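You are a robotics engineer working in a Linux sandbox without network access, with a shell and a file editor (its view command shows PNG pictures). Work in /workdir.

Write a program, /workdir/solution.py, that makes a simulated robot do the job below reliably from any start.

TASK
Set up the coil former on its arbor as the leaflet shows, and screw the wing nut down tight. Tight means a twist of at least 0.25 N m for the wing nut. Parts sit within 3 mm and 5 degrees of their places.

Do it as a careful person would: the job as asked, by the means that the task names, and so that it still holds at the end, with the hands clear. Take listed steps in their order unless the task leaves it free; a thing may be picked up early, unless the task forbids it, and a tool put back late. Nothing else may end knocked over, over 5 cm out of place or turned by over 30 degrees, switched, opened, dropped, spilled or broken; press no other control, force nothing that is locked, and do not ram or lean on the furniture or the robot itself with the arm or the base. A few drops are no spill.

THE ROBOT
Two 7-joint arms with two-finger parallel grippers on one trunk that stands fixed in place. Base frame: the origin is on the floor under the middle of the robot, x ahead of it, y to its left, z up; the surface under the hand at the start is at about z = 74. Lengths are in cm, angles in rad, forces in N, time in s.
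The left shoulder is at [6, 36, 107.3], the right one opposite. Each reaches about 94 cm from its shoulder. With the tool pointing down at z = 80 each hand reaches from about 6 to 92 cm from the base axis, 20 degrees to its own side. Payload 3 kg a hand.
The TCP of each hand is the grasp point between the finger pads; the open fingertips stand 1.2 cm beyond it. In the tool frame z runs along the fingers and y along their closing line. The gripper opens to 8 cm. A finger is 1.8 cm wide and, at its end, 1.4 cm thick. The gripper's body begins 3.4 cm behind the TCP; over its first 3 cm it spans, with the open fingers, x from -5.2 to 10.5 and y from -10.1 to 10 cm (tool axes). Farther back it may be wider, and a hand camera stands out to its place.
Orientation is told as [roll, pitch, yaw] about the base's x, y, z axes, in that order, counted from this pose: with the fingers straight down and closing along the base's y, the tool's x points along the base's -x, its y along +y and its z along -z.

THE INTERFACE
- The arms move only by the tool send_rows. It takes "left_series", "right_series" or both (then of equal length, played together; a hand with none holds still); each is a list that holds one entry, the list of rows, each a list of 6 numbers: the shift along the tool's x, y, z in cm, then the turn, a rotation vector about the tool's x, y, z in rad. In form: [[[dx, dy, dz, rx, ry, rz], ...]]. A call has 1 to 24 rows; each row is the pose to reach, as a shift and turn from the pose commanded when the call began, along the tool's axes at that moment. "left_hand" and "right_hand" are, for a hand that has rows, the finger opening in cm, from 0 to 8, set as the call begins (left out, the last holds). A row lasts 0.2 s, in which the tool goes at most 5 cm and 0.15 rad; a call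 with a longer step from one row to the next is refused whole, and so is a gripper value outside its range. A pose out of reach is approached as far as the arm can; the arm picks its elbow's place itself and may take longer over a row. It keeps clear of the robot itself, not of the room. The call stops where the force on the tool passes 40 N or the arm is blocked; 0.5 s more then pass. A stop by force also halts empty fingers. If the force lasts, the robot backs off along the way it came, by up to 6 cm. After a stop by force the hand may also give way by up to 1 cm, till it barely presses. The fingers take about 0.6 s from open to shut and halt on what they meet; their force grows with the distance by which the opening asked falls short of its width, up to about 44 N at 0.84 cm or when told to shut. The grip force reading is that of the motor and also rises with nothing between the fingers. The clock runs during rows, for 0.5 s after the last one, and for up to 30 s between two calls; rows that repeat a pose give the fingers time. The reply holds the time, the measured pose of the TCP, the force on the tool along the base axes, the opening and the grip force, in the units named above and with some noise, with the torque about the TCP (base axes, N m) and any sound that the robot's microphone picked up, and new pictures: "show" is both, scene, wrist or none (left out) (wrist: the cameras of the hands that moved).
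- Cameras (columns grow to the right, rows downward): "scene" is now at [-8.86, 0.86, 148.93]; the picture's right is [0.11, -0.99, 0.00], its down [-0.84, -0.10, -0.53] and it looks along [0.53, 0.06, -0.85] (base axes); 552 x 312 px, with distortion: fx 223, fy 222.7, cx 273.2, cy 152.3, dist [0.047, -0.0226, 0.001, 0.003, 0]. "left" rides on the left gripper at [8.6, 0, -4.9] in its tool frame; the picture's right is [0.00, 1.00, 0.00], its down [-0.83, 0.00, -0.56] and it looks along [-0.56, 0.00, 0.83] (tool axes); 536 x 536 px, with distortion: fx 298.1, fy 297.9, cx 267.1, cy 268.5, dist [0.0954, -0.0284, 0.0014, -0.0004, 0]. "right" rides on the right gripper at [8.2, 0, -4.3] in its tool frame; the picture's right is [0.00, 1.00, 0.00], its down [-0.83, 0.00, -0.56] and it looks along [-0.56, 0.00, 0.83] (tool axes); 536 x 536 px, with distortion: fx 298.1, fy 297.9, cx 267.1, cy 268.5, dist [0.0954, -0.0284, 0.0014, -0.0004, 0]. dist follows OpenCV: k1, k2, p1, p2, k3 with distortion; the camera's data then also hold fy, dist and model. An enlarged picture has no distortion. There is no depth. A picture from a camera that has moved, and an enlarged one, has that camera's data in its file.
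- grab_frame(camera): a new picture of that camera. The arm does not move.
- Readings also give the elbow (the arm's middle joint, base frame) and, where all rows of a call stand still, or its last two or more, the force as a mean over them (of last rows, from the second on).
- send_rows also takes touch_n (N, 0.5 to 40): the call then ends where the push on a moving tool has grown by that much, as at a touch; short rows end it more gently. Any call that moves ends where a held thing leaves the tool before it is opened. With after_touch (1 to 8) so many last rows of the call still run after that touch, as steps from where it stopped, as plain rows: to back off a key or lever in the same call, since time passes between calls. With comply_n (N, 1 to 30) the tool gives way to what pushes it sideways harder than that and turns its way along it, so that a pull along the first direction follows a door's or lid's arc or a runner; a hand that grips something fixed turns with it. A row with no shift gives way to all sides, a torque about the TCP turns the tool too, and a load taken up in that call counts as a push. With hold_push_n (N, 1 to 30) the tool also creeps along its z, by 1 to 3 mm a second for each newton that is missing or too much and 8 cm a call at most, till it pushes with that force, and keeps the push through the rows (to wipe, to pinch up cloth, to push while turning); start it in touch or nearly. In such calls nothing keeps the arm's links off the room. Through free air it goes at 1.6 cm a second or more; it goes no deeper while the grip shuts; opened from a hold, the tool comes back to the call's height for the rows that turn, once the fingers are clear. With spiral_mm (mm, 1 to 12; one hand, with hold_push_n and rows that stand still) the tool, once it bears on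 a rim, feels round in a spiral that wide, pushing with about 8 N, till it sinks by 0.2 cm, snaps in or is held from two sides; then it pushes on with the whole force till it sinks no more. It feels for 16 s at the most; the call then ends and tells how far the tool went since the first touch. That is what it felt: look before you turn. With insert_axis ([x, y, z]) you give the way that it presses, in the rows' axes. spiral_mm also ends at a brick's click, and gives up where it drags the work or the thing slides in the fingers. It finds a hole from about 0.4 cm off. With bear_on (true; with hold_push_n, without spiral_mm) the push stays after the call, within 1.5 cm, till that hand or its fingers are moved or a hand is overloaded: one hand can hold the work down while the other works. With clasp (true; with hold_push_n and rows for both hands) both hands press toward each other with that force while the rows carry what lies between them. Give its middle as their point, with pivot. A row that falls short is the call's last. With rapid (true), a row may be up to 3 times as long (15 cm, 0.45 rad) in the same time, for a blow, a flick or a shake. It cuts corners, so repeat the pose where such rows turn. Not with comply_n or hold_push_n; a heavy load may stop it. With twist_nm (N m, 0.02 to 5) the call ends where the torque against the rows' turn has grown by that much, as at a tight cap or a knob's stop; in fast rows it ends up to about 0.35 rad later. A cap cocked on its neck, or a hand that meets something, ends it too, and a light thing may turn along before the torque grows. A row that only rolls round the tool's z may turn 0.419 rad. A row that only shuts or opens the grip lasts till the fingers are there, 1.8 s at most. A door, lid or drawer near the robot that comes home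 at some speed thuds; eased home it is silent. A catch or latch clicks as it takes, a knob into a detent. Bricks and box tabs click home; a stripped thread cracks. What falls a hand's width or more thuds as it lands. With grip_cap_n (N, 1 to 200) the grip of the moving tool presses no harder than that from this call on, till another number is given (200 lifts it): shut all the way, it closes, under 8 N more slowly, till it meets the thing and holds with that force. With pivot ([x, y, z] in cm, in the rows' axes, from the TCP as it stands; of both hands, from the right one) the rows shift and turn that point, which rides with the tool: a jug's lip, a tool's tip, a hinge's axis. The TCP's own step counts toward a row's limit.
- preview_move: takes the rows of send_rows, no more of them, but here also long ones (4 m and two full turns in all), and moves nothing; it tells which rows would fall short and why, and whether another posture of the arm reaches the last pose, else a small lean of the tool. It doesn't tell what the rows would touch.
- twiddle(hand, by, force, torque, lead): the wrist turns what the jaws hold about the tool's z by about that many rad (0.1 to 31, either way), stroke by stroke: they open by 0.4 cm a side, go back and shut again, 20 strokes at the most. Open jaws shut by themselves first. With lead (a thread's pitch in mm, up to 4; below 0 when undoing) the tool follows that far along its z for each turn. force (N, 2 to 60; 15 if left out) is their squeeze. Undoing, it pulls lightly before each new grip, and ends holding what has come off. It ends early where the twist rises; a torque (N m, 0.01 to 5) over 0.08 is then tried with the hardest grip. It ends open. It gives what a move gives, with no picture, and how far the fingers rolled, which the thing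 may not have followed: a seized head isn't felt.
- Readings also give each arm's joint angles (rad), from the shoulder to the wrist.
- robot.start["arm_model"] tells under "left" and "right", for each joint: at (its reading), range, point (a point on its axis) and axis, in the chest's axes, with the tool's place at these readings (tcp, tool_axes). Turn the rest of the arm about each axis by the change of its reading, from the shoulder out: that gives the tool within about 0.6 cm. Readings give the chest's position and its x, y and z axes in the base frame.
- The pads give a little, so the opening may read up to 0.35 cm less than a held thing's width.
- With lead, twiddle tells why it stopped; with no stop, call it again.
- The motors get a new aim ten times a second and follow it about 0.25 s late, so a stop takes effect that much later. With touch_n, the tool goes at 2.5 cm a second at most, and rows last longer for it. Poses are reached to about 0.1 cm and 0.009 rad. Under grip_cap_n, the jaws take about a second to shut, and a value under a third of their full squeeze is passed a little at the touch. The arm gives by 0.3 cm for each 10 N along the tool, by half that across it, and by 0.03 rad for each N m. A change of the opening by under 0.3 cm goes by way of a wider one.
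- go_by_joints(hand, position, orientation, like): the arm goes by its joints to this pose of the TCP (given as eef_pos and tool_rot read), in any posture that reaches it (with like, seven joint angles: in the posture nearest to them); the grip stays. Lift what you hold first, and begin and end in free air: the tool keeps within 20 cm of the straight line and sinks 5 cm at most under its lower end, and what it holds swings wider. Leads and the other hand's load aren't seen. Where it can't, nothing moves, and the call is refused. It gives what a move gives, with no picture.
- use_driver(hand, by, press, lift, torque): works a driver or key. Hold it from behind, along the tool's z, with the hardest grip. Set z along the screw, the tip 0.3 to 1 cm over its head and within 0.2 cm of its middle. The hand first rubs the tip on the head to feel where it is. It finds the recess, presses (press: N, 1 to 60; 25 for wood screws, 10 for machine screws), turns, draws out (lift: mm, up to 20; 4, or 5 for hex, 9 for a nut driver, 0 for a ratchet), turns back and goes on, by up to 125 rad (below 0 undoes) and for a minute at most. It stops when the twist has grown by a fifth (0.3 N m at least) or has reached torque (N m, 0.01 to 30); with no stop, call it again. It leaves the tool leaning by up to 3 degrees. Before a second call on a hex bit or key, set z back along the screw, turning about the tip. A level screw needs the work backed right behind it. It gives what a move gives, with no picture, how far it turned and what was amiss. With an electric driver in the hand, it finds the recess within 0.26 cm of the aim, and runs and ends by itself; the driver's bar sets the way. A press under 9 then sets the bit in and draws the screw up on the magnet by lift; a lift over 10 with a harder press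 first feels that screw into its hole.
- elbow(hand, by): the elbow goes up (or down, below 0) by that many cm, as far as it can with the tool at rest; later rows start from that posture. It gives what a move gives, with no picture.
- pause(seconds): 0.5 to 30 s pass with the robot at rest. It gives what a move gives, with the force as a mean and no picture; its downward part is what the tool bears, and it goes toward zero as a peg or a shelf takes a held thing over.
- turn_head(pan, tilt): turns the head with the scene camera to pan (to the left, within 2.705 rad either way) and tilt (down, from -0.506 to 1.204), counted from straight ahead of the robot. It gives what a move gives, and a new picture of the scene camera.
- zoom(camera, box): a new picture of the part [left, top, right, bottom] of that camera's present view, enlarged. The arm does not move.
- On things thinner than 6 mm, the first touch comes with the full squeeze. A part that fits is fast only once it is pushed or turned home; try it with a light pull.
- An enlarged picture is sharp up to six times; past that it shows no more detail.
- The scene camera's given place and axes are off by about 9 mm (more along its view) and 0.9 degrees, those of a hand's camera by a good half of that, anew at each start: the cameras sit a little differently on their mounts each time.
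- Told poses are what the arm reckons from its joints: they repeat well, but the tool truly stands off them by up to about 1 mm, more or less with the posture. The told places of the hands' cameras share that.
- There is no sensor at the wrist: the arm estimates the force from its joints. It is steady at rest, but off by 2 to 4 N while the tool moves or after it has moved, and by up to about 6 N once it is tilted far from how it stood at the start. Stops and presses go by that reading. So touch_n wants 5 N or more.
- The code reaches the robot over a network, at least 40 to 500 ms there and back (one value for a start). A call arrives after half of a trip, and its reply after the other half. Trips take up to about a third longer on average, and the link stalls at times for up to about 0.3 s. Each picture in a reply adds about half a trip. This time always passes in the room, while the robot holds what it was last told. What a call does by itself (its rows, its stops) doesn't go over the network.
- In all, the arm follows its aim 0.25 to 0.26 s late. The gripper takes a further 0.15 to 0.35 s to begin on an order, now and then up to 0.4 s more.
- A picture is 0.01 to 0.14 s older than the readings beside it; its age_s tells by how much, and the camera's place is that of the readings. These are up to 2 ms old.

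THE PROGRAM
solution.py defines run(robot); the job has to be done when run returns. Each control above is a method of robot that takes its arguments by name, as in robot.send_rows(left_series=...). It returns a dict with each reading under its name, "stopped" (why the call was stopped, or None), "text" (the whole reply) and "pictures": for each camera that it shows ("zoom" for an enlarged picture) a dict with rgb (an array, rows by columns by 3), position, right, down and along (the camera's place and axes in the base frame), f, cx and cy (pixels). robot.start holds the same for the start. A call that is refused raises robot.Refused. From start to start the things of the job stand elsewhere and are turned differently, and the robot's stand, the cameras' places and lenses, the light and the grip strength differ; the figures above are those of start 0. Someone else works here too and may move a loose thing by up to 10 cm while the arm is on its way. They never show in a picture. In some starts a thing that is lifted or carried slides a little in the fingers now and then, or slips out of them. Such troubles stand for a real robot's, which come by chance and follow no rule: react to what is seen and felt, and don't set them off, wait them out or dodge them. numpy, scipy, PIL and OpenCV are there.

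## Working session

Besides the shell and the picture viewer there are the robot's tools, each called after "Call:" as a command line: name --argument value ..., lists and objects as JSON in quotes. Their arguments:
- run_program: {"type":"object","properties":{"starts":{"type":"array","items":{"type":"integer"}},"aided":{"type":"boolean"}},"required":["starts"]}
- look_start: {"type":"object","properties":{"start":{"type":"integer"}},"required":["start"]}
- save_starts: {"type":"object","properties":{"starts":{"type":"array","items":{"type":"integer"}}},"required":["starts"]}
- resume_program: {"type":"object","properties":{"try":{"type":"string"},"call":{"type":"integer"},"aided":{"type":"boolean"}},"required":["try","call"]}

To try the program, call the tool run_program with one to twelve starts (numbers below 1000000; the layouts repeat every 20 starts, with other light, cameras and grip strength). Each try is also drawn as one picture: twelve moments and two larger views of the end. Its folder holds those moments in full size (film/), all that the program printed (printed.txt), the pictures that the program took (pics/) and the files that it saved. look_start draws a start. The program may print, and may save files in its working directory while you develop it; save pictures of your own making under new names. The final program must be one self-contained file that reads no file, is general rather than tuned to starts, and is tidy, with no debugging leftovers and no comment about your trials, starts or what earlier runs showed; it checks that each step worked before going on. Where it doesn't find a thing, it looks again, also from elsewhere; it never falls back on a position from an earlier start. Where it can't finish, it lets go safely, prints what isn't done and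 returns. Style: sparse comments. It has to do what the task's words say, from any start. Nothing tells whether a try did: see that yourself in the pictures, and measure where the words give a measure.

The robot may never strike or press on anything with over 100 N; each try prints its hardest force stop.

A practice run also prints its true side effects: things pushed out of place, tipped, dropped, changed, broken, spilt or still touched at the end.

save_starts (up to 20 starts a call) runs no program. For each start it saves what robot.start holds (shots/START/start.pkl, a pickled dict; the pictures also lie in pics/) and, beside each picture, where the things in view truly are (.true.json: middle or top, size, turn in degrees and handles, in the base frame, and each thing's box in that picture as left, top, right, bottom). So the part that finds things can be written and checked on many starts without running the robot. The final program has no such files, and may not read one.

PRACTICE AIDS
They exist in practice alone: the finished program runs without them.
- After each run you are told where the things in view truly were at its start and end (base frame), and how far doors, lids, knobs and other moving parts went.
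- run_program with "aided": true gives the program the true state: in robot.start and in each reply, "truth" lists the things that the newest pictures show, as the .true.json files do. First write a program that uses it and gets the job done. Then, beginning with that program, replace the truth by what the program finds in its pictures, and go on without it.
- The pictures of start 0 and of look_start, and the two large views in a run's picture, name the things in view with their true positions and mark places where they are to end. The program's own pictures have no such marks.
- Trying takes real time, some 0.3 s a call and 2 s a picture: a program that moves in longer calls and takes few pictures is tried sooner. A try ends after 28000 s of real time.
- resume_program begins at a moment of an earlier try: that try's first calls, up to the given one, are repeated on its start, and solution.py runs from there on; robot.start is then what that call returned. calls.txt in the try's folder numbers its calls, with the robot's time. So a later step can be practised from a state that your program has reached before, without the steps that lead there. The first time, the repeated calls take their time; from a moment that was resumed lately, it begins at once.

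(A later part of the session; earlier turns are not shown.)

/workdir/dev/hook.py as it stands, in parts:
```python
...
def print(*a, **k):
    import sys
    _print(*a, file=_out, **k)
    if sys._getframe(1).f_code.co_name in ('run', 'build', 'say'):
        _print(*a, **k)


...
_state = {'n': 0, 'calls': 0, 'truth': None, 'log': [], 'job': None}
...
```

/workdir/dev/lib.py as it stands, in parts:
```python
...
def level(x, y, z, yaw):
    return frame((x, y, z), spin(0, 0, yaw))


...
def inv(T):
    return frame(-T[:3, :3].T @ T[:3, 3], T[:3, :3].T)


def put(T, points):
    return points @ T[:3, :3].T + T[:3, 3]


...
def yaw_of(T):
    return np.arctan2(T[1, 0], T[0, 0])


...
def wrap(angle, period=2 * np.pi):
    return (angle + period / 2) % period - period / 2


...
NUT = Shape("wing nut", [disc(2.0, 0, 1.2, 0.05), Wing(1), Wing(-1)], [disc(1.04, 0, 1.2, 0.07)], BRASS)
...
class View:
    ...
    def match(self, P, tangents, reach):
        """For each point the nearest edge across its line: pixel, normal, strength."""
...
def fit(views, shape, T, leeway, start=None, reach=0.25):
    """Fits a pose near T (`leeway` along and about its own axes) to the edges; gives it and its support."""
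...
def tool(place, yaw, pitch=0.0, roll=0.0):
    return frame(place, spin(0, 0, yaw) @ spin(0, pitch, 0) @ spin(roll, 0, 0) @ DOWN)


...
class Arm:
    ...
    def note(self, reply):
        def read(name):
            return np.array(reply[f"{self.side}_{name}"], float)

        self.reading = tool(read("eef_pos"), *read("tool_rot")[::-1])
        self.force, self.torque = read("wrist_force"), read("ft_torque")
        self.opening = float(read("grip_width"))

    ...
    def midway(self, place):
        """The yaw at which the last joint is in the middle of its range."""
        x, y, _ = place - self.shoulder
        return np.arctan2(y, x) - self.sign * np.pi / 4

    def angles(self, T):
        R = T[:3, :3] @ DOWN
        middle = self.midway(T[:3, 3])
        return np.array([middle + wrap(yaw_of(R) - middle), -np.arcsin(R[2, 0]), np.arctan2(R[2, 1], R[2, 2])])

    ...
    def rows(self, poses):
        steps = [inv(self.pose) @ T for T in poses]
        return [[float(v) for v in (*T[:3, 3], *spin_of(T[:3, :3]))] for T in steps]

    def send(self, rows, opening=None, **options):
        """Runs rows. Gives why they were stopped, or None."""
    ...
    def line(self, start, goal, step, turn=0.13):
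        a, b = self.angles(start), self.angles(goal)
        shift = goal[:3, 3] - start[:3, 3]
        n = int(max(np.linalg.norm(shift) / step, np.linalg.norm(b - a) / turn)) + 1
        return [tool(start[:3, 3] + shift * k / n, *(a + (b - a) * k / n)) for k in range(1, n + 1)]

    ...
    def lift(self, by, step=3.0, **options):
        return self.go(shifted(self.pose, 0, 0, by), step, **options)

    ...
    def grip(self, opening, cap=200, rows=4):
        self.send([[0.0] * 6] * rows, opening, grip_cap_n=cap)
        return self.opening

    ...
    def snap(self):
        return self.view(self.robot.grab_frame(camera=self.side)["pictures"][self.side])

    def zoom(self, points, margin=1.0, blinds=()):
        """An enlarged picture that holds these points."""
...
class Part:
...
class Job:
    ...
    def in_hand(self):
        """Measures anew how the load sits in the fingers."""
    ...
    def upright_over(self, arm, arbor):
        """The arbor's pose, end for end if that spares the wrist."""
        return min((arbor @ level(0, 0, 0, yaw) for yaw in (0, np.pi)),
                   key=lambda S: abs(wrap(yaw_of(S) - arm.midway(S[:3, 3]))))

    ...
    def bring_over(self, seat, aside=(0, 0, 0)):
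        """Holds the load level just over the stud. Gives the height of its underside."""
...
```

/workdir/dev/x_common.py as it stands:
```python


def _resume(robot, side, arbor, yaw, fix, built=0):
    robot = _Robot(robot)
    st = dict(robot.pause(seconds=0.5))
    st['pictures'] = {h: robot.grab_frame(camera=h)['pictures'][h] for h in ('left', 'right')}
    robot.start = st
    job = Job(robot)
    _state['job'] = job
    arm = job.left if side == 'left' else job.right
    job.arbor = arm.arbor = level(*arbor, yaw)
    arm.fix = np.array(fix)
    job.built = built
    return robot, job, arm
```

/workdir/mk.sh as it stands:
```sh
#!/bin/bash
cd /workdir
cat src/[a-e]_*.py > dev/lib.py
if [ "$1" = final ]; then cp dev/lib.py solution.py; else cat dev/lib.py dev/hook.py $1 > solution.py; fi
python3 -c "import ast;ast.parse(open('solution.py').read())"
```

View /workdir/runs/015_start4/film.png

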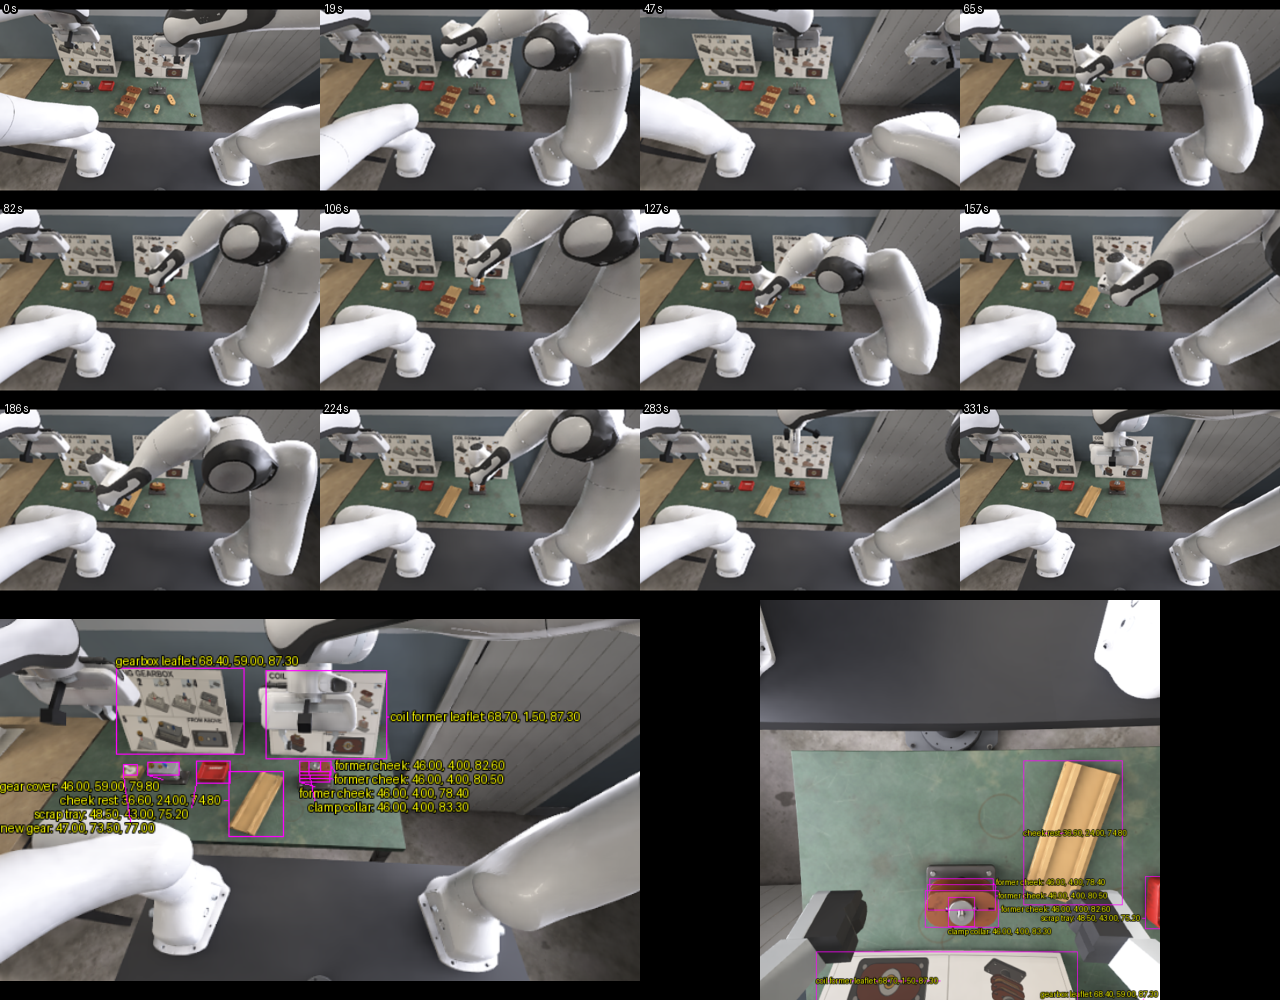

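```bash
cd /workdir && cut -c1-260 runs/015_start4/trace.txt | grep -E '^  #(12[9]|13[0-5]|16[0-9]|17[0-6]|209|21[0-3]) |Trouble|lying_cheek.*' | grep -v 'f0[1-3]' | cut -c1-250; grep -n "on_arbor_cheek" runs/015_start4/trace.txt | tail -1 | cut -c1-200
```

```text
  #129 t182.3 r n4 {'grip_cap_n': 200, 'right_hand': 0.0} -> [-22.56 -17.86   2.59] [0.005, -0.004, 1.255] F[0.2, 1.3, 0.5] Mz -0.08 w5.35 g28.9  
  #130 t183.8 r n5  -> [-22.52 -17.87   5.52] [0.005, -0.004, 1.255] F[0.7, 1.5, -0.8] Mz -0.13 w5.35 g28.8  
  #131 t186.0 r n5  -> [-22.53 -17.92  15.51] [0.003, -0.005, 1.255] F[-0.1, 0.8, -0.3] Mz 0.0 w0.0 g22.8 STOP stopped in row 5 (right hand): the held thing left the tool; the commanded pose is now the measured one 
  #132 t188.4 r n9  -> [-0.11  0.04 14.06] [-0.003, 0.0, 1.573] F[-0.1, 1.3, -0.7] Mz -0.15 w0.0 g22.3  
  #133 t189.3 r n2  -> [-0.14  0.02 12.92] [0.005, 0.0, 1.573] F[-0.2, 1.6, 0.3] Mz 0.03 w0.0 g22.9  
Trouble: the cheek does not sit in the fingers as it should
  #135 t191.2 r n4 {'grip_cap_n': 200, 'right_hand': 0.0} -> [-0.14  0.02 12.93] [0.005, 0.0, 1.573] F[0.0, 1.9, 0.5] Mz -0.03 w0.0 g22.9  
    f076_lying_cheek sup 0.71 [-22.71  -18.116   1.75 ] yaw 2.830 tilt 0.000 moved [ 0.01 -0.03  0.01] [ 0.    -0.     0.002] err [-0.16  0.06  0.06] yaw 0.1 truetilt 0
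    f077_lying_cheek sup 0.33 [-23.474 -18.446   0.04 ] yaw 2.829 tilt 0.000 moved [-0.01 -0.01  0.  ] [ 0. -0.  0.] err [-0.49  0.83 -1.65] yaw 0.0 truetilt 0
    f081_lying_cheek sup 0.76 [-22.553 -18.003   1.808] yaw 2.828 tilt 0.000 moved [-0.06  0.03  0.06] [-0.    -0.    -0.003] err [-0.05 -0.1   0.12] yaw -0.1 truetilt 0
    f082_lying_cheek sup 0.87 [-22.539 -18.027   1.845] yaw 2.829 tilt 0.000 moved [-0.06 -0.01  0.04] [ 0.    -0.     0.001] err [-0.07 -0.11  0.16] yaw 0.0 truetilt 0
  #160 t227.7 r n5  -> [-0.15  0.04 15.41] [-0.007, 0.002, 1.575] F[0.3, 1.2, -2.0] Mz -0.24 w6.55 g0.1  
  #161 t229.1 r n2 {'right_hand': 8.0} -> [-0.14  0.02 16.56] [0.003, 0.002, 1.575] F[0.2, 1.8, 0.3] Mz -0.02 w7.96 g0.0  
  #164 t232.7 r n8 {'right_hand': 5.199999999999999} -> [ -6.91 -13.55  15.45] [-0.002, -0.007, 0.78] F[1.1, 1.1, -0.3] Mz 0.0 w5.14 g0.0  
  #165 t234.0 r n4  -> [ -6.75 -13.58   8.22] [0.003, 0.0, 0.789] F[0.0, 1.1, -0.6] Mz 0.01 w5.14 g0.0  
  #167 t235.4 r n3  -> [ -6.75 -13.55   6.46] [0.003, 0.0, 0.789] F[0.2, 0.9, 1.0] Mz 0.12 w5.14 g0.1  
  #168 t238.3 r n12 {'touch_n': 9} -> [ -6.77 -13.49   1.31] [-0.002, 0.005, 0.78] F[-0.7, 1.1, 0.3] Mz -0.02 w5.14 g0.1  
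  #170 t240.5 r n4 {'grip_cap_n': 200, 'right_hand': 0.0} -> [ -6.76 -13.5    1.29] [-0.002, 0.005, 0.78] F[-0.3, 0.7, -0.1] Mz -0.01 w3.74 g29.0  
  #171 t242.8 r n5  -> [ -6.73 -13.54   4.36] [-0.002, 0.005, 0.782] F[-0.1, 0.7, -0.8] Mz -0.03 w0.0 g23.1 STOP stopped in row 5 (right hand): the held thing left the tool; the commanded pose is now the measured one 
Trouble: the collar did not come up
  #172 t244.2 r n4 {'grip_cap_n': 200, 'right_hand': 0.0} -> [ -6.74 -13.54   4.36] [-0.002, 0.005, 0.782] F[0.0, 0.5, -0.5] Mz -0.05 w0.0 g22.7  
  #173 t246.2 r n7  -> [ -6.7  -13.59  15.43] [-0.002, 0.005, 0.78] F[1.6, 0.4, -0.3] Mz -0.2 w0.0 g22.4  
  #174 t248.3 r n8 {'right_hand': 8.0} -> [-0.1   0.12 16.52] [0.0, -0.002, 1.578] F[-0.1, 1.9, -0.1] Mz -0.21 w8.0 g0.1  
  #176 t253.1 r n14  -> [-0.46 -3.63 34.17] [-0.002, 0.503, -0.007] F[0.5, 1.0, -0.4] Mz -0.03 w8.0 g0.0  
  #209 t298.6 l n4 {'grip_cap_n': 200, 'left_hand': 0.0} -> [ 23.67 -19.41   1.38] [0.0, -0.002, -2.031] F[-0.9, -0.7, 0.9] Mz 0.15 w1.91 g28.8  
  #210 t300.2 l n5  -> [ 23.65 -19.39   4.44] [0.0, -0.002, -2.031] F[0.4, -0.8, -1.4] Mz -0.03 w1.91 g28.6  
  #211 t301.8 l n5  -> [ 23.71 -19.38  15.49] [0.0, 0.0, -2.031] F[-0.1, 0.4, 0.4] Mz 0.05 w0.0 g22.2  ['heard: thud']
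  #212 t302.6 l n9  -> [ 22.74 -18.68  15.45] [0.003, 0.004, -2.009] F[0.0, 0.6, -0.3] Mz 0.0 w0.0 g22.1 STOP stopped in row 2 (left hand): the held thing left the tool; the commanded pose is now the measured one ['heard: thud']
Trouble: the left hand did not get to its place (stopped in row 2 (left hand): the held thing left the tool; the commanded pose is now the measured one)
  #213 t304.0 l n4 {'grip_cap_n': 200, 'left_hand': 0.0} -> [ 22.99 -18.87  15.44] [0.002, 0.0, -2.014] F[0.4, -0.6, -0.7] Mz 0.1 w0.0 g21.5  ['heard: thud, thud']
Trouble: not all parts were found
250:    f084_on_arbor_cheek sup 0.80 [-0.035 -0.029  8.563] yaw -3.137 tilt 0.001 moved [-0.01 -0.02  0.11] [-0.001  0.     0.   ] err [-0.1  -0.04  0.18] yaw 0.2 truetilt 0
```

```bash
cd /workdir && cat > dev/tr.py <<'EOF'
#!/usr/bin/env python3
"""tr.py RUNDIR [from_call to_call] : compact trace"""
import sys,re
L=open(sys.argv[1]+'/trace.txt').read().split('\n')
if len(sys.argv)>2:
    a,b=int(sys.argv[2]),int(sys.argv[3]); n=0; out=[]
    for l in L:
        m=re.match(r'  #(\d+)',l)
        if m: n=int(m.group(1))
        if a<=n<=b:
            l=l.replace('the commanded pose','').replace("'",'').replace('right_hand','h').replace('left_hand','h').replace('grip_cap_n: 200, ','')
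            out.append(re.sub(r'  +',' ',l)[:210])
    print('\n'.join(out[:int(sys.argv[4]) if len(sys.argv)>4 else 90]))
else:
    n=0
    for l in L:
        m=re.match(r'  #(\d+)',l)
        if m: n=int(m.group(1))
        if 'STOP' in l and 'twist' not in l or 'heard' in l: print(re.sub(r'\[[^\]]*\] F',' F',l.replace("'",''))[:200])
        elif re.match(r'Trouble|nudge|lay_down|Not|Done|cpu|Traceback|  preview|right_up|stand',l): print(f'#{n}',l[:150])
EOF
chmod +x dev/tr.py; ./mk.sh
```

```text
(no output)
```

Call:
run_program --starts '[11,7]' --aided true

```text
start 11: the program ran to its end; ended at 234 s after 153 calls; force stops 0; side effects: none; picture: runs/016_start11/film.png
truly, at the start (base frame, cm): former cheek middle [38.0, 14.1, 75.9], turned -89.0 degrees; large former block middle [44.1, -23.9, 74.8], turned 169.0 degrees; former cheek middle [46.8, 14.5, 75.9], turned -87.0 degrees; small former block middle [58.1, -22.1, 74.8], turned -145.0 degrees; former cheek middle [55.6, 14.9, 75.9], turned -85.0 degrees; clamp collar middle [46.1, 1.0, 74.5], turned 11.0 degrees; wing nut middle [48.3, -11.5, 75.2], turned 23.0 degrees; coil former leaflet middle [78.9, 0.6, 87.3], turned -91.0 degrees; cheek rest middle [46.8, 14.5, 74.8], turned -87.0 degrees; scrap tray middle [58.5, 38.0, 75.2], turned -90.0 degrees; clutch spindle middle [56.0, 52.3, 79.6], turned -90.0 degrees
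truly, at the end (base frame, cm): former cheek middle [38.0, 14.1, 75.9], turned -89.0 degrees; former cheek middle [56.0, -1.0, 80.5], turned -90.0 degrees; small former block middle [56.3, -9.8, 74.8], turned -176.0 degrees; former cheek middle [56.0, -1.0, 78.4], turned -90.0 degrees; clamp collar middle [46.1, 1.0, 74.5], turned 11.0 degrees; wing nut middle [48.3, -11.5, 75.2], turned 23.0 degrees; coil former leaflet middle [78.9, 0.6, 87.3], turned -91.0 degrees; cheek rest middle [46.8, 14.5, 74.8], turned -87.0 degrees; gear cover middle [56.0, 54.0, 79.8], turned -90.0 degrees; clutch spindle middle [56.0, 52.3, 79.6], turned -90.0 degrees; stripped gear middle [56.0, 54.7, 78.6], turned -90.0 degrees
Trouble: the cheek did not come up
Trouble: the right hand did not get to its place (stopped in row 9 (right hand): the held thing left the tool; the commanded pose is now the measured one)
Trouble: the small block is out of reach
Trouble: the small block is out of reach

start 7: the program ran to its end; ended at 282 s after 174 calls; force stops 0; side effects: cf nut is still touched; picture: runs/016_start7/film.png
truly, at the start (base frame, cm): former cheek middle [32.8, 16.8, 75.9], turned -92.0 degrees; large former block middle [46.2, -23.9, 74.8], turned 178.0 degrees; former cheek middle [41.6, 16.8, 75.9], turned -90.0 degrees; small former block middle [46.8, -15.7, 74.8], turned -29.0 degrees; former cheek middle [50.4, 16.8, 75.9], turned -88.0 degrees; clamp collar middle [57.8, -13.5, 74.5], turned 40.0 degrees; wing nut middle [37.2, -15.8, 75.2], turned -125.0 degrees; scrap tray middle [53.5, 38.0, 75.2], turned -90.0 degrees; clutch spindle middle [51.0, 52.3, 79.6], turned -90.0 degrees; cheek rest middle [41.6, 16.8, 74.8], turned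 -90.0 degrees; gear cover middle [51.0, 54.0, 79.8], turned -90.0 degrees; stripped gear middle [51.0, 54.7, 78.6], turned -90.0 degrees; coil former leaflet middle [72.4, 0.5, 87.3], turned -89.0 degrees; gearbox leaflet middle [73.4, 54.0, 87.3], turned -90.0 degrees
truly, at the end (base frame, cm): former cheek middle [51.0, -1.0, 82.6], turned -90.0 degrees; large former block middle [51.0, -1.0, 79.5], turned -90.0 degrees; former cheek middle [51.0, -1.0, 80.5], turned -90.0 degrees; former cheek middle [51.0, -1.0, 78.4], turned -90.0 degrees; clamp collar middle [51.0, -1.0, 83.4], turned 144.0 degrees; wing nut middle [51.0, -1.0, 86.7], turned -90.0 degrees; coil former leaflet middle [72.4, 0.5, 87.3], turned -89.0 degrees; cheek rest middle [41.6, 16.8, 74.8], turned -90.0 degrees; gear cover middle [51.0, 54.0, 79.8], turned -90.0 degrees; clutch spindle middle [51.0, 52.3, 79.6], turned -90.0 degrees; stripped gear middle [51.0, 54.7, 78.6], turned -90.0 degrees; scrap tray middle [53.5, 38.0, 75.2], turned -90.0 degrees; new gear middle [52.0, 68.5, 77.0], turned -90.0 degrees; gear block middle [52.0, 68.5, 74.9], turned -90.0 degrees
```

```bash
cd /workdir && dev/tr.py runs/016_start11; echo; dev/tr.py runs/016_start7; dev/tr.py runs/016_start7 168 175; grep calibrated runs/016_start7/trace.txt; tail -2 runs/016_start7/calls.txt; grep -c . runs/016_start7/calls.txt
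```

```text
  #94 t141.6 r n5  -> [-15.47  -9.07   5.61]  F[0.0, 0.3, -0.2] Mz -0.04 w0.0 g17.9 STOP stopped in row 5 (right hand): the held thing left the tool; the commanded pose is now the measured one 
#94 Trouble: the cheek did not come up
  #135 t204.6 r n9  -> [-0.15 -0.11 14.27]  F[1.2, -0.4, -0.3] Mz 0.0 w0.0 g16.4 STOP stopped in row 9 (right hand): the held thing left the tool; the commanded pose is now the measured one 
#135 Trouble: the right hand did not get to its place (stopped in row 9 (right hand): the held thing left the tool; the commanded pose is now the measured 
#140 nudge small block
#140 Trouble: the small block is out of reach
#148 nudge small block
#148 Trouble: the small block is out of reach
#148 cpu 40.345222726

#174 cpu 20.890689357
 #168 t273.4 r n4 {h: 0.0} -> [ 14.8 -13.66 1.44] [0.005, 0.0, 0.962] F[0.9, -0.2, 1.7] Mz 0.12 w1.9 g26.4 
 #169 t275.1 r n5 -> [ 14.82 -13.66 4.46] [0.005, 0.0, 0.962] F[0.8, -0.1, 0.3] Mz 0.03 w1.9 g26.1 
screw_down
 #170 t276.9 r n5 -> [ 14.78 -13.64 15.57] [0.005, 0.0, 0.962] F[-0.6, 0.1, -0.1] Mz 0.0 w1.9 g25.9 
bring_over 
 #171 t279.0 r n7 -> [-0.02 0.1 14.1 ] [0.002, 0.0, 1.562] F[0.0, 0.5, 0.2] Mz 0.05 w1.9 g25.9 
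 #172 t280.2 r n2 -> [ 0. 0.13 13.52] [0.001, 0.0, 1.571] F[-0.1, 0.3, 0.4] Mz 0.09 w1.9 g25.9 
in_hand
 f047_in_hand_wing sup 0.74 [ 0.239 0.086 12.221] yaw -3.131 tilt 0.017 moved [-0.13 -0.08 0.05] [-0.018 0.004 0.006] err [ 0. -0.2 0.03] yaw 0.3 truetilt 0
 #174 t281.9 r n3 {touch_n: 15} -> [-0.1 0.08 12.97] [0.01, -0.002, 1.571] F[-0.1, 0.1, 0.4] Mz 0.03 w1.9 g26.2 
cpu 20.890689357

  calibrated [51.033 -1.164 73.94 ] -1.5717 [ 0.004 -0.315  0.22   0.001  0.001  0.002] 0.63
  calibrated [51.039 -1.066 73.912] -1.5756 [0.269 0.559 0.383 0.002 0.008 0.014] 0.74
173 280.4 s zoom
174 281.9 s send_rows
174
```

```bash
cd /workdir && cat > dev/x3.py <<'EOF'


def run(robot):
    robot, job, arm = _resume(robot, 'right', (51.033, -1.164, 73.94), -1.5717, [0.004, -0.315, 0.22, 0.001, 0.001, 0.002], 6)
    arm.snap()
    job.load = Part(NUT, inv(arm.pose) @ arm.arbor @ level(0, 0, 11.68, np.pi))
    seat = job.upright_over(arm, arm.arbor)
    job.bring_over(seat)
    job.in_hand()
    arm.lift(-1.2, 0.15, touch_n=7)
    job.in_hand()
    def turn(a, **k):
        n = int(abs(a) / 0.25) + 1
        s = arm.send([[0, 0, 0, 0, 0, a * (i + 1) / n] for i in range(n)], **k)
        print('TEXT', _state['last']['text'][:400].replace('\n', ' | ') if s else '', arm.torque)
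        return s
    for k in range(16):
        s = turn(np.pi / 2 if k == 0 else np.pi, hold_push_n=4, twist_nm=0.2)
        try:
            job.in_hand()
        except Trouble as e:
            print(e)
        if s:
            break
        arm.grip(6.5)
        turn(-np.pi)
        arm.grip(0)
    _pk.dump(_state['log'], open('log.pkl', 'wb'))
EOF
./mk.sh "dev/x_common.py dev/x3.py"
```

```text
(no output)
```

Call:
resume_program --try "016_start7" --call 174 --aided true

```text
start 7: the program ran to its end; ended at 372 s after 45 calls; force stops 0; side effects: cf nut is still touched; picture: runs/017_start7/film.png
truly, at the start (base frame, cm): former cheek middle [32.8, 16.8, 75.9], turned -92.0 degrees; large former block middle [46.2, -23.9, 74.8], turned 178.0 degrees; former cheek middle [41.6, 16.8, 75.9], turned -90.0 degrees; small former block middle [46.8, -15.7, 74.8], turned -29.0 degrees; former cheek middle [50.4, 16.8, 75.9], turned -88.0 degrees; clamp collar middle [57.8, -13.5, 74.5], turned 40.0 degrees; wing nut middle [37.2, -15.8, 75.2], turned -125.0 degrees; scrap tray middle [53.5, 38.0, 75.2], turned -90.0 degrees; clutch spindle middle [51.0, 52.3, 79.6], turned -90.0 degrees; cheek rest middle [41.6, 16.8, 74.8], turned -90.0 degrees; gear cover middle [51.0, 54.0, 79.8], turned -90.0 degrees; stripped gear middle [51.0, 54.7, 78.6], turned -90.0 degrees; coil former leaflet middle [72.4, 0.5, 87.3], turned -89.0 degrees; gearbox leaflet middle [73.4, 54.0, 87.3], turned -90.0 degrees
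truly, at the end (base frame, cm): former cheek middle [51.0, -1.0, 82.6], turned -90.0 degrees; large former block middle [51.0, -1.0, 79.5], turned -90.0 degrees; former cheek middle [51.0, -1.0, 80.5], turned -90.0 degrees; former cheek middle [51.0, -1.0, 78.4], turned -90.0 degrees; clamp collar middle [51.0, -1.0, 83.4], turned 127.0 degrees; wing nut middle [51.0, -1.0, 85.6], turned -20.0 degrees; coil former leaflet middle [72.4, 0.5, 87.3], turned -89.0 degrees; cheek rest middle [41.6, 16.8, 74.8], turned -90.0 degrees; gear cover middle [51.0, 54.0, 79.8], turned -90.0 degrees; clutch spindle middle [51.0, 52.3, 79.6], turned -90.0 degrees; stripped gear middle [51.0, 54.7, 78.6], turned -90.0 degrees; scrap tray middle [53.5, 38.0, 75.2], turned -90.0 degrees; new gear middle [52.0, 68.5, 77.0], turned -90.0 degrees; gear block middle [52.0, 68.5, 74.9], turned -90.0 degrees
```

```bash
cd /workdir && dev/tr.py runs/017_start7 0 50 | grep -v '^in_hand' | sed 's/tilt \([0-9.]*\) moved .* err/tilt \1 err/'; grep TEXT runs/017_start7/trace.txt | tail -1
```

```text
 #1 t283.2 r n0 {seconds: 0.5} -> [51.12 -0.98 86.9 ] [0.011, -0.002, 1.571] F[-0.3, 0.0, 0.2] Mz 0.02 w1.9 g25.7 
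bring_over 
 #5 t285.5 r n2 -> [-0.19 0.11 14.14] [0.011, -0.002, 1.571] F[0.4, 0.8, 1.0] Mz -0.05 w1.9 g25.9 
 #6 t286.6 r n2 -> [-0.2 0.11 14.13] [0.011, -0.002, 1.571] F[0.3, 1.0, 1.1] Mz -0.07 w1.9 g25.5 
 #7 t287.8 r n2 -> [-0.2 -0.02 13.44] [0.009, -0.002, 1.571] F[0.5, 0.8, 1.3] Mz 0.06 w1.9 g26.1 
 f001_in_hand_wing sup 0.74 [ 0.022 -0.062 12.172] yaw -3.139 tilt 0.005 err [ 0.07 -0.28 0.11] yaw 0.1 truetilt 0
 #9 t289.3 r n2 {touch_n: 15} -> [-0.14 0.1 12.89] [0.01, -0.009, 1.562] F[0.1, 1.7, 1.1] Mz 0.13 w1.9 g25.9 
 #10 t290.5 r n2 -> [-0.24 0.02 12.91] [0.01, -0.009, 1.562] F[0.2, 1.4, 0.9] Mz 0.1 w1.9 g26.1 
 f002_in_hand_wing sup 0.73 [-0.006 -0.064 11.583] yaw 3.136 tilt 0.004 err [-0.03 -0.26 0.02] yaw -0.4 truetilt 1
 #12 t292.9 r n10 {touch_n: 7} -> [-0.2 0.06 12.22] [0.01, -0.009, 1.562] F[0.2, 0.2, 2.0] Mz 0.14 w1.94 g26.1 STOP stopped in row 7 (right hand): the force on the tool changed by as much as was asked; now lies
 f003_in_hand_wing sup 0.75 [ 0.067 -0.006 10.884] yaw -3.139 tilt 0.006 err [ 0.03 -0.22 0.02] yaw -0.9 truetilt 0
 #14 t295.9 r n7 {hold_push_n: 4, twist_nm: 0.2} -> [-0.08 0.2 12.16] [0.007, 0.011, -0.011] F[3.8, -1.3, 1.2] Mz 0.05 w1.94 g26.3 
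TEXT [-0.3 -0.09 0.05]
 f004_in_hand_wing sup 0.56 [-0.072 0.282 10.653] yaw 1.516 tilt 0.039 err [ 0.29 -0.05 -0.11] yaw -5.2 truetilt 0
 f005_in_hand_wing sup 0.85 [ 0.012 -0.109 10.877] yaw 1.598 tilt 0.004 err [-0.07 -0.17 0.12] yaw -0.5 truetilt 0
 #16 t299.0 r n4 {h: 6.5} -> [-0.08 0.2 12.16] [0.008, 0.01, -0.014] F[0.0, 0.8, 1.2] Mz 0.08 w6.48 g0.0 
 #17 t302.3 r n13 -> [-0.24 0.01 12.1 ] [-0.006, -0.011, -3.14] F[-0.1, -0.4, 1.7] Mz 0.02 w6.48 g0.0 
TEXT [-0.05 -0.02 0.02]
 #18 t304.7 r n4 {h: 0.0} -> [-0.1 0.05 12.11] [-0.002, -0.012, 3.135] F[-1.0, -4.7, 1.3] Mz 0.06 w1.94 g26.1 
 #19 t309.2 r n13 {hold_push_n: 4, twist_nm: 0.2} -> [-0.11 0.09 12.01] [0.007, 0.009, -0.002] F[1.4, -5.0, 3.4] Mz 0.16 w1.94 g26.3 
TEXT [-0.04 0.05 0.16]
 f006_in_hand_wing sup 0.81 [-0.005 -0.116 10.793] yaw 1.631 tilt 0.002 err [-0.08 -0.16 0.03] yaw -0.6 truetilt 0
 #21 t312.0 r n4 {h: 6.5} -> [-0.12 0.1 12.03] [0.008, 0.009, -0.003] F[1.3, -1.6, 1.3] Mz 0.15 w6.53 g0.1 
 #22 t315.3 r n13 -> [-0.33 0.07 11.9 ] [-0.003, -0.016, -3.141] F[-0.2, 0.2, 0.7] Mz 0.14 w6.53 g0.1 
TEXT [-0.09 -0.2 0.14]
 #23 t317.7 r n4 {h: 0.0} -> [-0.1 0.03 11.88] [-0.002, -0.016, 3.135] F[-0.5, -3.3, 2.4] Mz 0.11 w1.96 g25.8 
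 #24 t321.0 r n13 {hold_push_n: 4, twist_nm: 0.2} -> [-0.08 0.08 11.8 ] [0.007, 0.012, -0.002] F[1.4, -2.4, 2.3] Mz 0.05 w1.96 g25.8 
TEXT [-0.1 0.13 0.05]
 f007_in_hand_wing sup 0.78 [ 0.005 -0.065 10.69 ] yaw 1.661 tilt 0.005 err [-0.04 -0.17 0.03] yaw -0.9 truetilt 0
 #26 t323.8 r n4 {h: 6.5} -> [-0.26 0.06 11.72] [0.005, 0.01, -0.003] F[1.9, 0.6, 1.8] Mz 0.05 w6.49 g0.2 
 #27 t327.1 r n13 -> [-0.24 -0. 11.77] [-0.002, -0.011, -3.14] F[1.2, 0.2, 1.2] Mz 0.04 w6.49 g0.0 
TEXT [-0.02 -0.01 0.04]
 #28 t329.5 r n4 {h: 0.0} -> [-0.09 0.03 11.77] [0.0, -0.012, 3.137] F[0.5, -3.3, 1.3] Mz 0.02 w1.96 g26.1 
 #29 t334.8 r n13 {hold_push_n: 4, twist_nm: 0.2} -> [-0.1 0.1 11.68] [0.005, 0.014, -0.004] F[1.2, -2.9, 2.4] Mz 0.02 w1.96 g25.7 
TEXT [-0.26 -0.01 0.02]
 f008_in_hand_wing sup 0.83 [-0.019 -0.065 10.605] yaw 1.704 tilt 0.005 err [-0.04 -0.14 0.05] yaw -0.4 truetilt 0
 #31 t337.8 r n4 {h: 6.5} -> [-0.11 0.1 11.69] [0.003, 0.016, -0.004] F[0.2, 0.4, 1.0] Mz 0.02 w6.49 g0.2 
 #32 t341.3 r n13 -> [-0.25 0.03 11.51] [-0.007, -0.01, -3.14] F[1.5, 0.4, 1.6] Mz 0.06 w6.49 g0.2 
TEXT [-0.17 0.11 0.06]
 #33 t343.6 r n4 {h: 0.0} -> [-0.09 0.01 11.5 ] [-0.005, -0.012, 3.138] F[0.9, -4.1, 1.8] Mz 0.05 w1.94 g25.5 
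 #34 t347.8 r n13 {hold_push_n: 4, twist_nm: 0.2} -> [-0.11 0.1 11.4 ] [0.004, 0.014, -0.004] F[2.0, -3.9, 2.5] Mz 0.05 w1.94 g26.8 
TEXT [-0.01 -0.08 0.05]
 f009_in_hand_wing sup 0.57 [-0.114 0.094 10.318] yaw 1.733 tilt 0.062 err [ 0.1 -0.12 -0.24] yaw 0.2 truetilt 0
 f010_in_hand_wing sup 0.81 [ 0.011 -0.05 10.563] yaw 1.731 tilt 0.009 err [-0.03 -0.17 0. ] yaw 0.1 truetilt 0
 #36 t350.6 r n4 {h: 6.5} -> [-0.21 -0. 11.42] [0.005, 0.014, -0.004] F[0.2, -0.6, 1.9] Mz 0.06 w6.53 g0.1 
 #37 t353.9 r n13 -> [-0.2 0.04 11.38] [-0.011, -0.009, -3.138] F[2.1, -0.5, 1.6] Mz 0.05 w6.53 g0.0 
TEXT [-0.12 0.09 0.05]
 #38 t356.1 r n4 {h: 0.0} -> [-0.1 0.04 11.37] [-0.005, -0.011, 3.137] F[0.7, -4.4, 2.6] Mz 0.01 w1.94 g26.3 
 #39 t361.4 r n13 {hold_push_n: 4, twist_nm: 0.2} -> [-0.11 0.09 11.27] [0.005, 0.011, -0.004] F[1.6, -4.6, 4.3] Mz 0.01 w1.92 g26.3 
TEXT [-0.14 -0.03 0.01]
 f011_in_hand_wing sup 0.79 [-0.011 -0.074 10.476] yaw 1.766 tilt 0.019 err [-0.06 -0.15 0.02] yaw 0.1 truetilt 0
 #41 t364.6 r n4 {h: 6.5} -> [-0.12 0.08 11.27] [0.007, 0.01, -0.003] F[0.6, 0.2, 1.6] Mz 0.03 w6.48 g0.1 
 #42 t367.9 r n13 -> [-0.2 0.08 11.21] [-0.009, -0.012, 3.142] F[0.9, 0.2, 1.1] Mz 0.04 w6.48 g0.1 
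TEXT [-0.15 -0.03 0.04]
 #43 t370.3 r n4 {h: 0.0} -> [-0.09 0.07 11.21] [-0.005, -0.012, 3.135] F[0.4, -3.0, 1.2] Mz 0.02 w1.92 g26.0 
 #44 t371.8 r n13 {hold_push_n: 4, twist_nm: 0.2} -> [-0.07 0.08 11.22] [0.0, -0.007, 2.573] F[1.2, -1.6, 1.2] Mz 0.13 w1.94 g25.6 STOP stopped in row 4 (right hand): the torque grew by the amount asked; is now
TEXT time: 371.8 | left_eef_pos: [35.0, 50.03, 111.93] | left_tool_rot: [0.002, -0.004, 0.0] | left_wrist_force: [0.4, 1.1, 0.6] | left_ft_torque: [-0.24, 0.07, -0.07] | left_grip_width: 8.01 | left_gripper_for
 f012_in_hand_wing sup 0.56 [ 0.207 0.198 10.487] yaw -1.950 tilt 0.068 err [ 0.31 -0.4 0.02] yaw -1.8 truetilt 0
 f013_in_hand_wing sup 0.79 [ 0.006 0.012 10.426] yaw -1.923 tilt 0.002 err [ 0.04 -0.17 -0.03] yaw -0.2 truetilt 0

TEXT time: 371.8 | left_eef_pos: [35.0, 50.03, 111.93] | left_tool_rot: [0.002, -0.004, 0.0] | left_wrist_force: [0.4, 1.1, 0.6] | left_ft_torque: [-0.24, 0.07, -0.07] | left_grip_width: 8.01 | left_gripper_force: 0.1 | left_joint angles: [0.298, -0.932, -0.583, 2.599, -0.466, 1.401, 0.007] | left_elbow: [-13.0, 46.6, 131.71] | right_eef_pos: [51.11, -1.09, 85.16] | right_tool_rot: [0.0, -0.007, 2.573] | right_wrist_force:  [-0.16  0.01  0.13]
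```

```bash
cd /workdir && cat > dev/x3.py <<'EOF'


def run(robot):
    robot, job, arm = _resume(robot, 'right', (51.033, -1.164, 73.94), -1.5717, [0.004, -0.315, 0.22, 0.001, 0.001, 0.002], 6)
    arm.snap()
    job.load = Part(NUT, inv(arm.pose) @ arm.arbor @ level(0, 0, 11.68, np.pi))
    mid = arm.midway(arm.arbor[:3, 3])
    seat = level(*arm.arbor[:3, 3], mid + 2.0)
    job.bring_over(seat)
    arm.lift(-1.2, 0.15, touch_n=7)
    def turn(a, rate, feed=0, **k):
        n = min(24, int(abs(a) / rate) + 1)
        return arm.send([[0, 0, feed * a * (i + 1) / n / 6.283, 0, 0, a * (i + 1) / n] for i in range(n)], **k)
    def look(guess):
        view = arm.zoom(put(guess, NUT.cloud), 0.8)
        return max((fit([view], NUT, guess @ level(0, 0, 0, y), np.array([.1, .1, .4, .02, .02, .3])) for y in (0, .2)), key=lambda f: f[1])[0]
    s = turn(2.0 + np.pi / 2, 0.25, hold_push_n=4, twist_nm=0.25)
    for k in range(16):
        nut = level(*arm.arbor[:2, 3], (arm.pose @ job.load.pose)[2, 3], yaw_of(arm.pose @ job.load.pose))
        arm.grip(6.5)
        nut = look(nut)
        z = nut[2, 3] - arm.arbor[2, 3]
        yaw = mid + 1 + wrap(yaw_of(nut) - mid - 1, np.pi)
        T = tool([*nut[:2, 3], arm.arbor[2, 3] + max(z, 9.9) + 1.45], yaw)
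        arm.send(arm.rows(arm.line(arm.pose, T, 1, 0.2)[:-1] + [T]) if 0 else arm.rows([tool(T[:3, 3], a) for a in np.linspace(arm.angles(arm.pose)[0], yaw, 25)[1:]]))
        arm.grip(0)
        job.load.pose = inv(arm.pose) @ nut
        s = turn(yaw - mid + np.pi / 2, 0.25 if z > 10.15 else 0.13, 0.15, twist_nm=0.25)
        if s:
            break
    for k in range(12):
        arm.note(robot.pause(seconds=0.5))
        look(level(*arm.arbor[:2, 3], (arm.pose @ job.load.pose)[2, 3], yaw_of(arm.pose @ job.load.pose)))
        turn(0.08, 0.02)
    arm.grip(6.5)
    arm.note(robot.pause(seconds=0.5))
    _pk.dump(_state['log'], open('log.pkl', 'wb'))
EOF
./mk.sh "dev/x_common.py dev/x3.py"
```

```text
(no output)
```

Call:
resume_program --try "016_start7" --call 174 --aided true

```text
start 7: the program ran to its end; ended at 420 s after 76 calls; force stops 0; side effects: none; picture: runs/018_start7/film.png
truly, at the start (base frame, cm): former cheek middle [32.8, 16.8, 75.9], turned -92.0 degrees; large former block middle [46.2, -23.9, 74.8], turned 178.0 degrees; former cheek middle [41.6, 16.8, 75.9], turned -90.0 degrees; small former block middle [46.8, -15.7, 74.8], turned -29.0 degrees; former cheek middle [50.4, 16.8, 75.9], turned -88.0 degrees; clamp collar middle [57.8, -13.5, 74.5], turned 40.0 degrees; wing nut middle [37.2, -15.8, 75.2], turned -125.0 degrees; scrap tray middle [53.5, 38.0, 75.2], turned -90.0 degrees; clutch spindle middle [51.0, 52.3, 79.6], turned -90.0 degrees; cheek rest middle [41.6, 16.8, 74.8], turned -90.0 degrees; gear cover middle [51.0, 54.0, 79.8], turned -90.0 degrees; stripped gear middle [51.0, 54.7, 78.6], turned -90.0 degrees; coil former leaflet middle [72.4, 0.5, 87.3], turned -89.0 degrees; gearbox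 leaflet middle [73.4, 54.0, 87.3], turned -90.0 degrees
truly, at the end (base frame, cm): former cheek middle [51.0, -1.0, 82.6], turned -90.0 degrees; large former block middle [51.0, -1.0, 79.5], turned -90.0 degrees; former cheek middle [51.0, -1.0, 80.5], turned -90.0 degrees; former cheek middle [51.0, -1.0, 78.4], turned -90.0 degrees; clamp collar middle [51.0, -1.0, 83.4], turned 144.0 degrees; wing nut middle [51.0, -1.0, 85.6], turned 73.0 degrees; coil former leaflet middle [72.4, 0.5, 87.3], turned -89.0 degrees; cheek rest middle [41.6, 16.8, 74.8], turned -90.0 degrees; gear cover middle [51.0, 54.0, 79.8], turned -90.0 degrees; clutch spindle middle [51.0, 52.3, 79.6], turned -90.0 degrees; stripped gear middle [51.0, 54.7, 78.6], turned -90.0 degrees; scrap tray middle [53.5, 38.0, 75.2], turned -90.0 degrees; new gear middle [52.0, 68.5, 77.0], turned -90.0 degrees; gear block middle [52.0, 68.5, 74.9], turned -90.0 degrees
```

```bash
cd /workdir && dev/tr.py runs/018_start7 12 80 200 | grep -v '^in_hand' | grep -v 'h: ' | sed 's/tilt \([0-9.]*\) moved .* err/err/' | awk '/^ f/{if(p!=1){print}; p=1-p; next}{p=0;print}' | cut -c1-150
```

```text
 #12 t296.6 r n10 {touch_n: 7} -> [-0.09 -0.01 12.22] [-0.004, 0.002, -2.836] F[-0.1, 1.2, 1.6] Mz 0.13 w1.92 g26.4 STOP stopped in row 7 (right hand)
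 #13 t300.3 r n15 {hold_push_n: 4, twist_nm: 0.25} -> [-0.07 0.11 12.14] [0.005, -0.005, -0.129] F[3.0, 1.8, 2.3] Mz 0.08 w1.94 g26.0 
 f002_look_wing sup 0.84 [ 0.021 -0.065 10.799] yaw 1.457 err [-0.04 -0.17 0.04] yaw 0.4 truetilt 0
 #16 t308.9 r n24 -> [-0.14 -0.17 12.1 ] [0.003, -0.004, 3.035] F[1.4, -1.6, 1.4] Mz 0.13 w6.48 g0.0 
 #18 t314.6 r n13 {twist_nm: 0.25} -> [-0.08 0.1 12.04] [0.003, -0.002, -0.127] F[7.7, 0.1, 1.5] Mz 0.08 w1.92 g26.3 
 f004_look_wing sup 0.56 [-0.004 -0.064 10.734] yaw -1.711 err [-0.04 -0.16 0.07] yaw -11.1 truetilt 0
 #21 t323.4 r n24 -> [-0.21 -0.27 12.13] [0.003, 0.0, -3.079] F[0.6, 0.4, 2.8] Mz 0.07 w6.51 g0.1 
 #23 t329.7 r n14 {twist_nm: 0.25} -> [-0.09 0.06 12.08] [0.0, -0.002, -0.12] F[9.1, -3.2, 2.3] Mz -0.01 w1.92 g25.6 
 f006_look_wing sup 0.52 [ 0.042 -0.092 10.704] yaw 1.446 err [-0.05 -0.17 0.04] yaw -18.2 truetilt 0
 #26 t338.6 r n24 -> [-0.33 -0.33 11.98] [0.005, -0.005, -3.061] F[1.0, -0.3, 0.9] Mz 0.0 w6.46 g0.0 
 #28 t344.9 r n14 {twist_nm: 0.25} -> [-0.1 0.02 11.94] [0.0, 0.003, -0.128] F[12.7, -3.4, 0.6] Mz 0.06 w1.92 g25.8 
 f008_look_wing sup 0.53 [ 0.016 -0.065 10.59 ] yaw -1.668 err [-0.03 -0.16 0.03] yaw -25.6 truetilt 0
 #31 t353.7 r n24 -> [-0.45 -0.47 11.97] [0.002, 0.0, 3.045] F[1.3, -0.4, 2.1] Mz 0.02 w6.46 g0.0 
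 #33 t360.9 r n13 {twist_nm: 0.25} -> [-0.1 0.11 11.98] [0.0, -0.003, -0.131] F[11.8, -7.6, 2.0] Mz 0.07 w1.92 g26.1 
 f010_look_wing sup 0.54 [ 0.023 -0.072 10.507] yaw 1.449 err [-0.04 -0.16 0.05] yaw -32.0 truetilt 0
 #36 t369.5 r n24 -> [-0.58 -0.61 11.88] [0.003, -0.007, 3.023] F[1.0, 0.1, 1.7] Mz -0.02 w6.49 g0.0 
 #38 t374.2 r n13 {twist_nm: 0.25} -> [-0.78 -0.1 11.81] [-0.001, -0.009, 1.771] F[1.9, -0.9, 1.7] Mz 0.05 w1.9 g26.2 STOP stopped in row 6 (right han
 #39 t375.4 r n0 {seconds: 0.5} -> [-0.78 -0.1 11.81] [0.0, -0.009, 1.771] F[1.5, -1.4, 1.9] Mz 0.06 w1.9 g26.2 
 f012_look_wing sup 0.49 [ 0.04 0.004 10.461] yaw 0.211 err [ 0.03 -0.2 0. ] yaw -25.0 truetilt 0
 #41 t377.6 r n5 -> [-0.75 -0.02 11.8 ] [0.0, -0.009, 1.695] F[3.9, -0.8, 1.7] Mz 0.1 w1.9 g26.0 
 #42 t378.9 r n0 {seconds: 0.5} -> [-0.75 -0.02 11.8 ] [0.0, -0.009, 1.695] F[3.9, -0.6, 1.7] Mz 0.07 w1.9 g26.2 
 f014_look_wing sup 0.50 [ 0.039 -0.02 10.454] yaw 0.162 err [ 0.01 -0.2 -0.01] yaw -22.8 truetilt 0
 #44 t381.1 r n5 -> [-0.76 0.03 11.8 ] [0.0, -0.011, 1.618] F[3.2, 0.2, 1.0] Mz 0.08 w1.9 g26.2 
 #45 t382.3 r n0 {seconds: 0.5} -> [-0.76 0.03 11.8 ] [0.0, -0.011, 1.618] F[3.1, 0.1, 1.0] Mz 0.08 w1.9 g26.1 
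 f016_look_wing sup 0.49 [ 0.055 -0.006 10.482] yaw 0.050 err [ 0.02 -0.22 0.02] yaw -25.2 truetilt 0
 #47 t384.5 r n5 -> [-0.79 0.06 11.8 ] [-0.003, -0.012, 1.533] F[6.9, 1.8, 1.1] Mz 0.11 w1.9 g25.9 
 #48 t385.7 r n0 {seconds: 0.5} -> [-0.79 0.06 11.8 ] [-0.003, -0.014, 1.532] F[7.0, 1.9, 1.0] Mz 0.09 w1.9 g26.4 
 f018_look_wing sup 0.49 [ 0.052 -0.031 10.466] yaw 0.011 err [ 0.01 -0.22 0.01] yaw -22.4 truetilt 0
 #50 t388.0 r n5 -> [-0.77 0.13 11.81] [-0.005, -0.014, 1.454] F[9.5, 3.0, 1.1] Mz 0.1 w1.92 g25.9 
 #51 t389.3 r n0 {seconds: 0.5} -> [-0.77 0.13 11.81] [-0.004, -0.014, 1.454] F[8.1, 2.6, 1.1] Mz 0.08 w1.9 g25.6 
 f020_look_wing sup 0.50 [ 0.051 -0.022 10.463] yaw -0.114 err [ 0. -0.21 0. ] yaw -25.6 truetilt 0
 #53 t391.5 r n5 -> [-0.76 0.18 11.81] [-0.004, -0.016, 1.375] F[8.4, 1.5, 1.4] Mz 0.09 w1.92 g26.7 
 #54 t392.7 r n0 {seconds: 0.5} -> [-0.76 0.18 11.81] [-0.004, -0.016, 1.373] F[8.3, 1.6, 1.5] Mz 0.11 w1.9 g26.4 
 f022_look_wing sup 0.48 [ 0.046 -0.043 10.471] yaw -0.205 err [ 0.02 -0.23 0.01] yaw -25.8 truetilt 0
 #56 t394.9 r n5 -> [-0.74 0.21 11.81] [-0.004, -0.014, 1.292] F[10.4, -0.6, 1.6] Mz 0.15 w1.92 g26.2 
 #57 t396.1 r n0 {seconds: 0.5} -> [-0.74 0.21 11.81] [-0.004, -0.016, 1.292] F[9.7, -0.5, 1.7] Mz 0.13 w1.92 g25.9 
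 f024_look_wing sup 0.45 [ 0.043 -0.052 10.484] yaw -0.278 err [-0. -0.22 0.02] yaw -26.0 truetilt 0
 #59 t398.3 r n5 -> [-0.72 0.26 11.82] [-0.005, -0.016, 1.213] F[9.5, -1.1, 1.2] Mz 0.28 w1.92 g26.0 
 #60 t399.6 r n0 {seconds: 0.5} -> [-0.72 0.26 11.82] [-0.005, -0.016, 1.213] F[9.5, -1.1, 1.3] Mz 0.26 w1.92 g26.5 
 f026_look_wing sup 0.51 [ 0.045 -0.044 10.456] yaw -0.347 err [-0.03 -0.2 -0. ] yaw -24.9 truetilt 0
 #62 t401.8 r n5 -> [-0.7 0.32 11.83] [0.0, -0.016, 1.136] F[12.9, -0.8, 1.0] Mz 0.23 w1.92 g25.8 
 #63 t403.0 r n0 {seconds: 0.5} -> [-0.7 0.32 11.83] [0.0, -0.016, 1.136] F[12.8, -0.9, 1.0] Mz 0.22 w1.92 g25.9 
 f028_look_wing sup 0.48 [ 0.048 -0.043 10.477] yaw -0.410 err [-0.01 -0.22 0.02] yaw -24.5 truetilt 0
 #65 t405.2 r n5 -> [-0.67 0.36 11.82] [0.0, -0.014, 1.054] F[12.9, 0.7, 0.1] Mz 0.1 w1.92 g25.4 
 #66 t406.5 r n0 {seconds: 0.5} -> [-0.67 0.36 11.82] [0.0, -0.012, 1.054] F[12.9, 0.8, 0.2] Mz 0.13 w1.92 g25.7 
 f030_look_wing sup 0.53 [ 0.061 -0.032 10.458] yaw -0.519 err [ 0. -0.23 -0. ] yaw -25.8 truetilt 0
 #68 t408.7 r n5 -> [-0.63 0.41 11.81] [0.0, -0.014, 0.972] F[16.1, 1.4, 1.3] Mz 0.22 w1.92 g26.2 
 #69 t409.9 r n0 {seconds: 0.5} -> [-0.63 0.41 11.81] [0.0, -0.014, 0.97] F[16.0, 1.2, 1.2] Mz 0.2 w1.92 g25.6 
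 f032_look_wing sup 0.48 [ 0.024 -0.059 10.469] yaw -0.577 err [-0.03 -0.18 0.01] yaw -25.1 truetilt 0
 #71 t412.1 r n5 -> [-0.59 0.45 11.81] [0.002, -0.016, 0.894] F[14.1, 0.0, 1.1] Mz 0.21 w1.92 g25.7 
 #72 t413.4 r n0 {seconds: 0.5} -> [-0.59 0.45 11.81] [0.002, -0.016, 0.894] F[14.0, 0.0, 1.1] Mz 0.2 w1.92 g26.2 
 f034_look_wing sup 0.47 [ 0.061 -0.075 10.459] yaw -0.648 err [-0.05 -0.22 -0. ] yaw -24.2 truetilt 0
 #74 t415.6 r n5 -> [-0.57 0.5 11.82] [0.001, -0.016, 0.815] F[14.7, -1.4, 0.9] Mz 0.26 w1.92 g25.8 
 #76 t419.8 r n0 {seconds: 0.5} -> [-0.57 0.49 11.82] [0.001, -0.014, 0.815] F[0.3, 0.0, 1.1] Mz 0.17 w6.48 g0.0 
```

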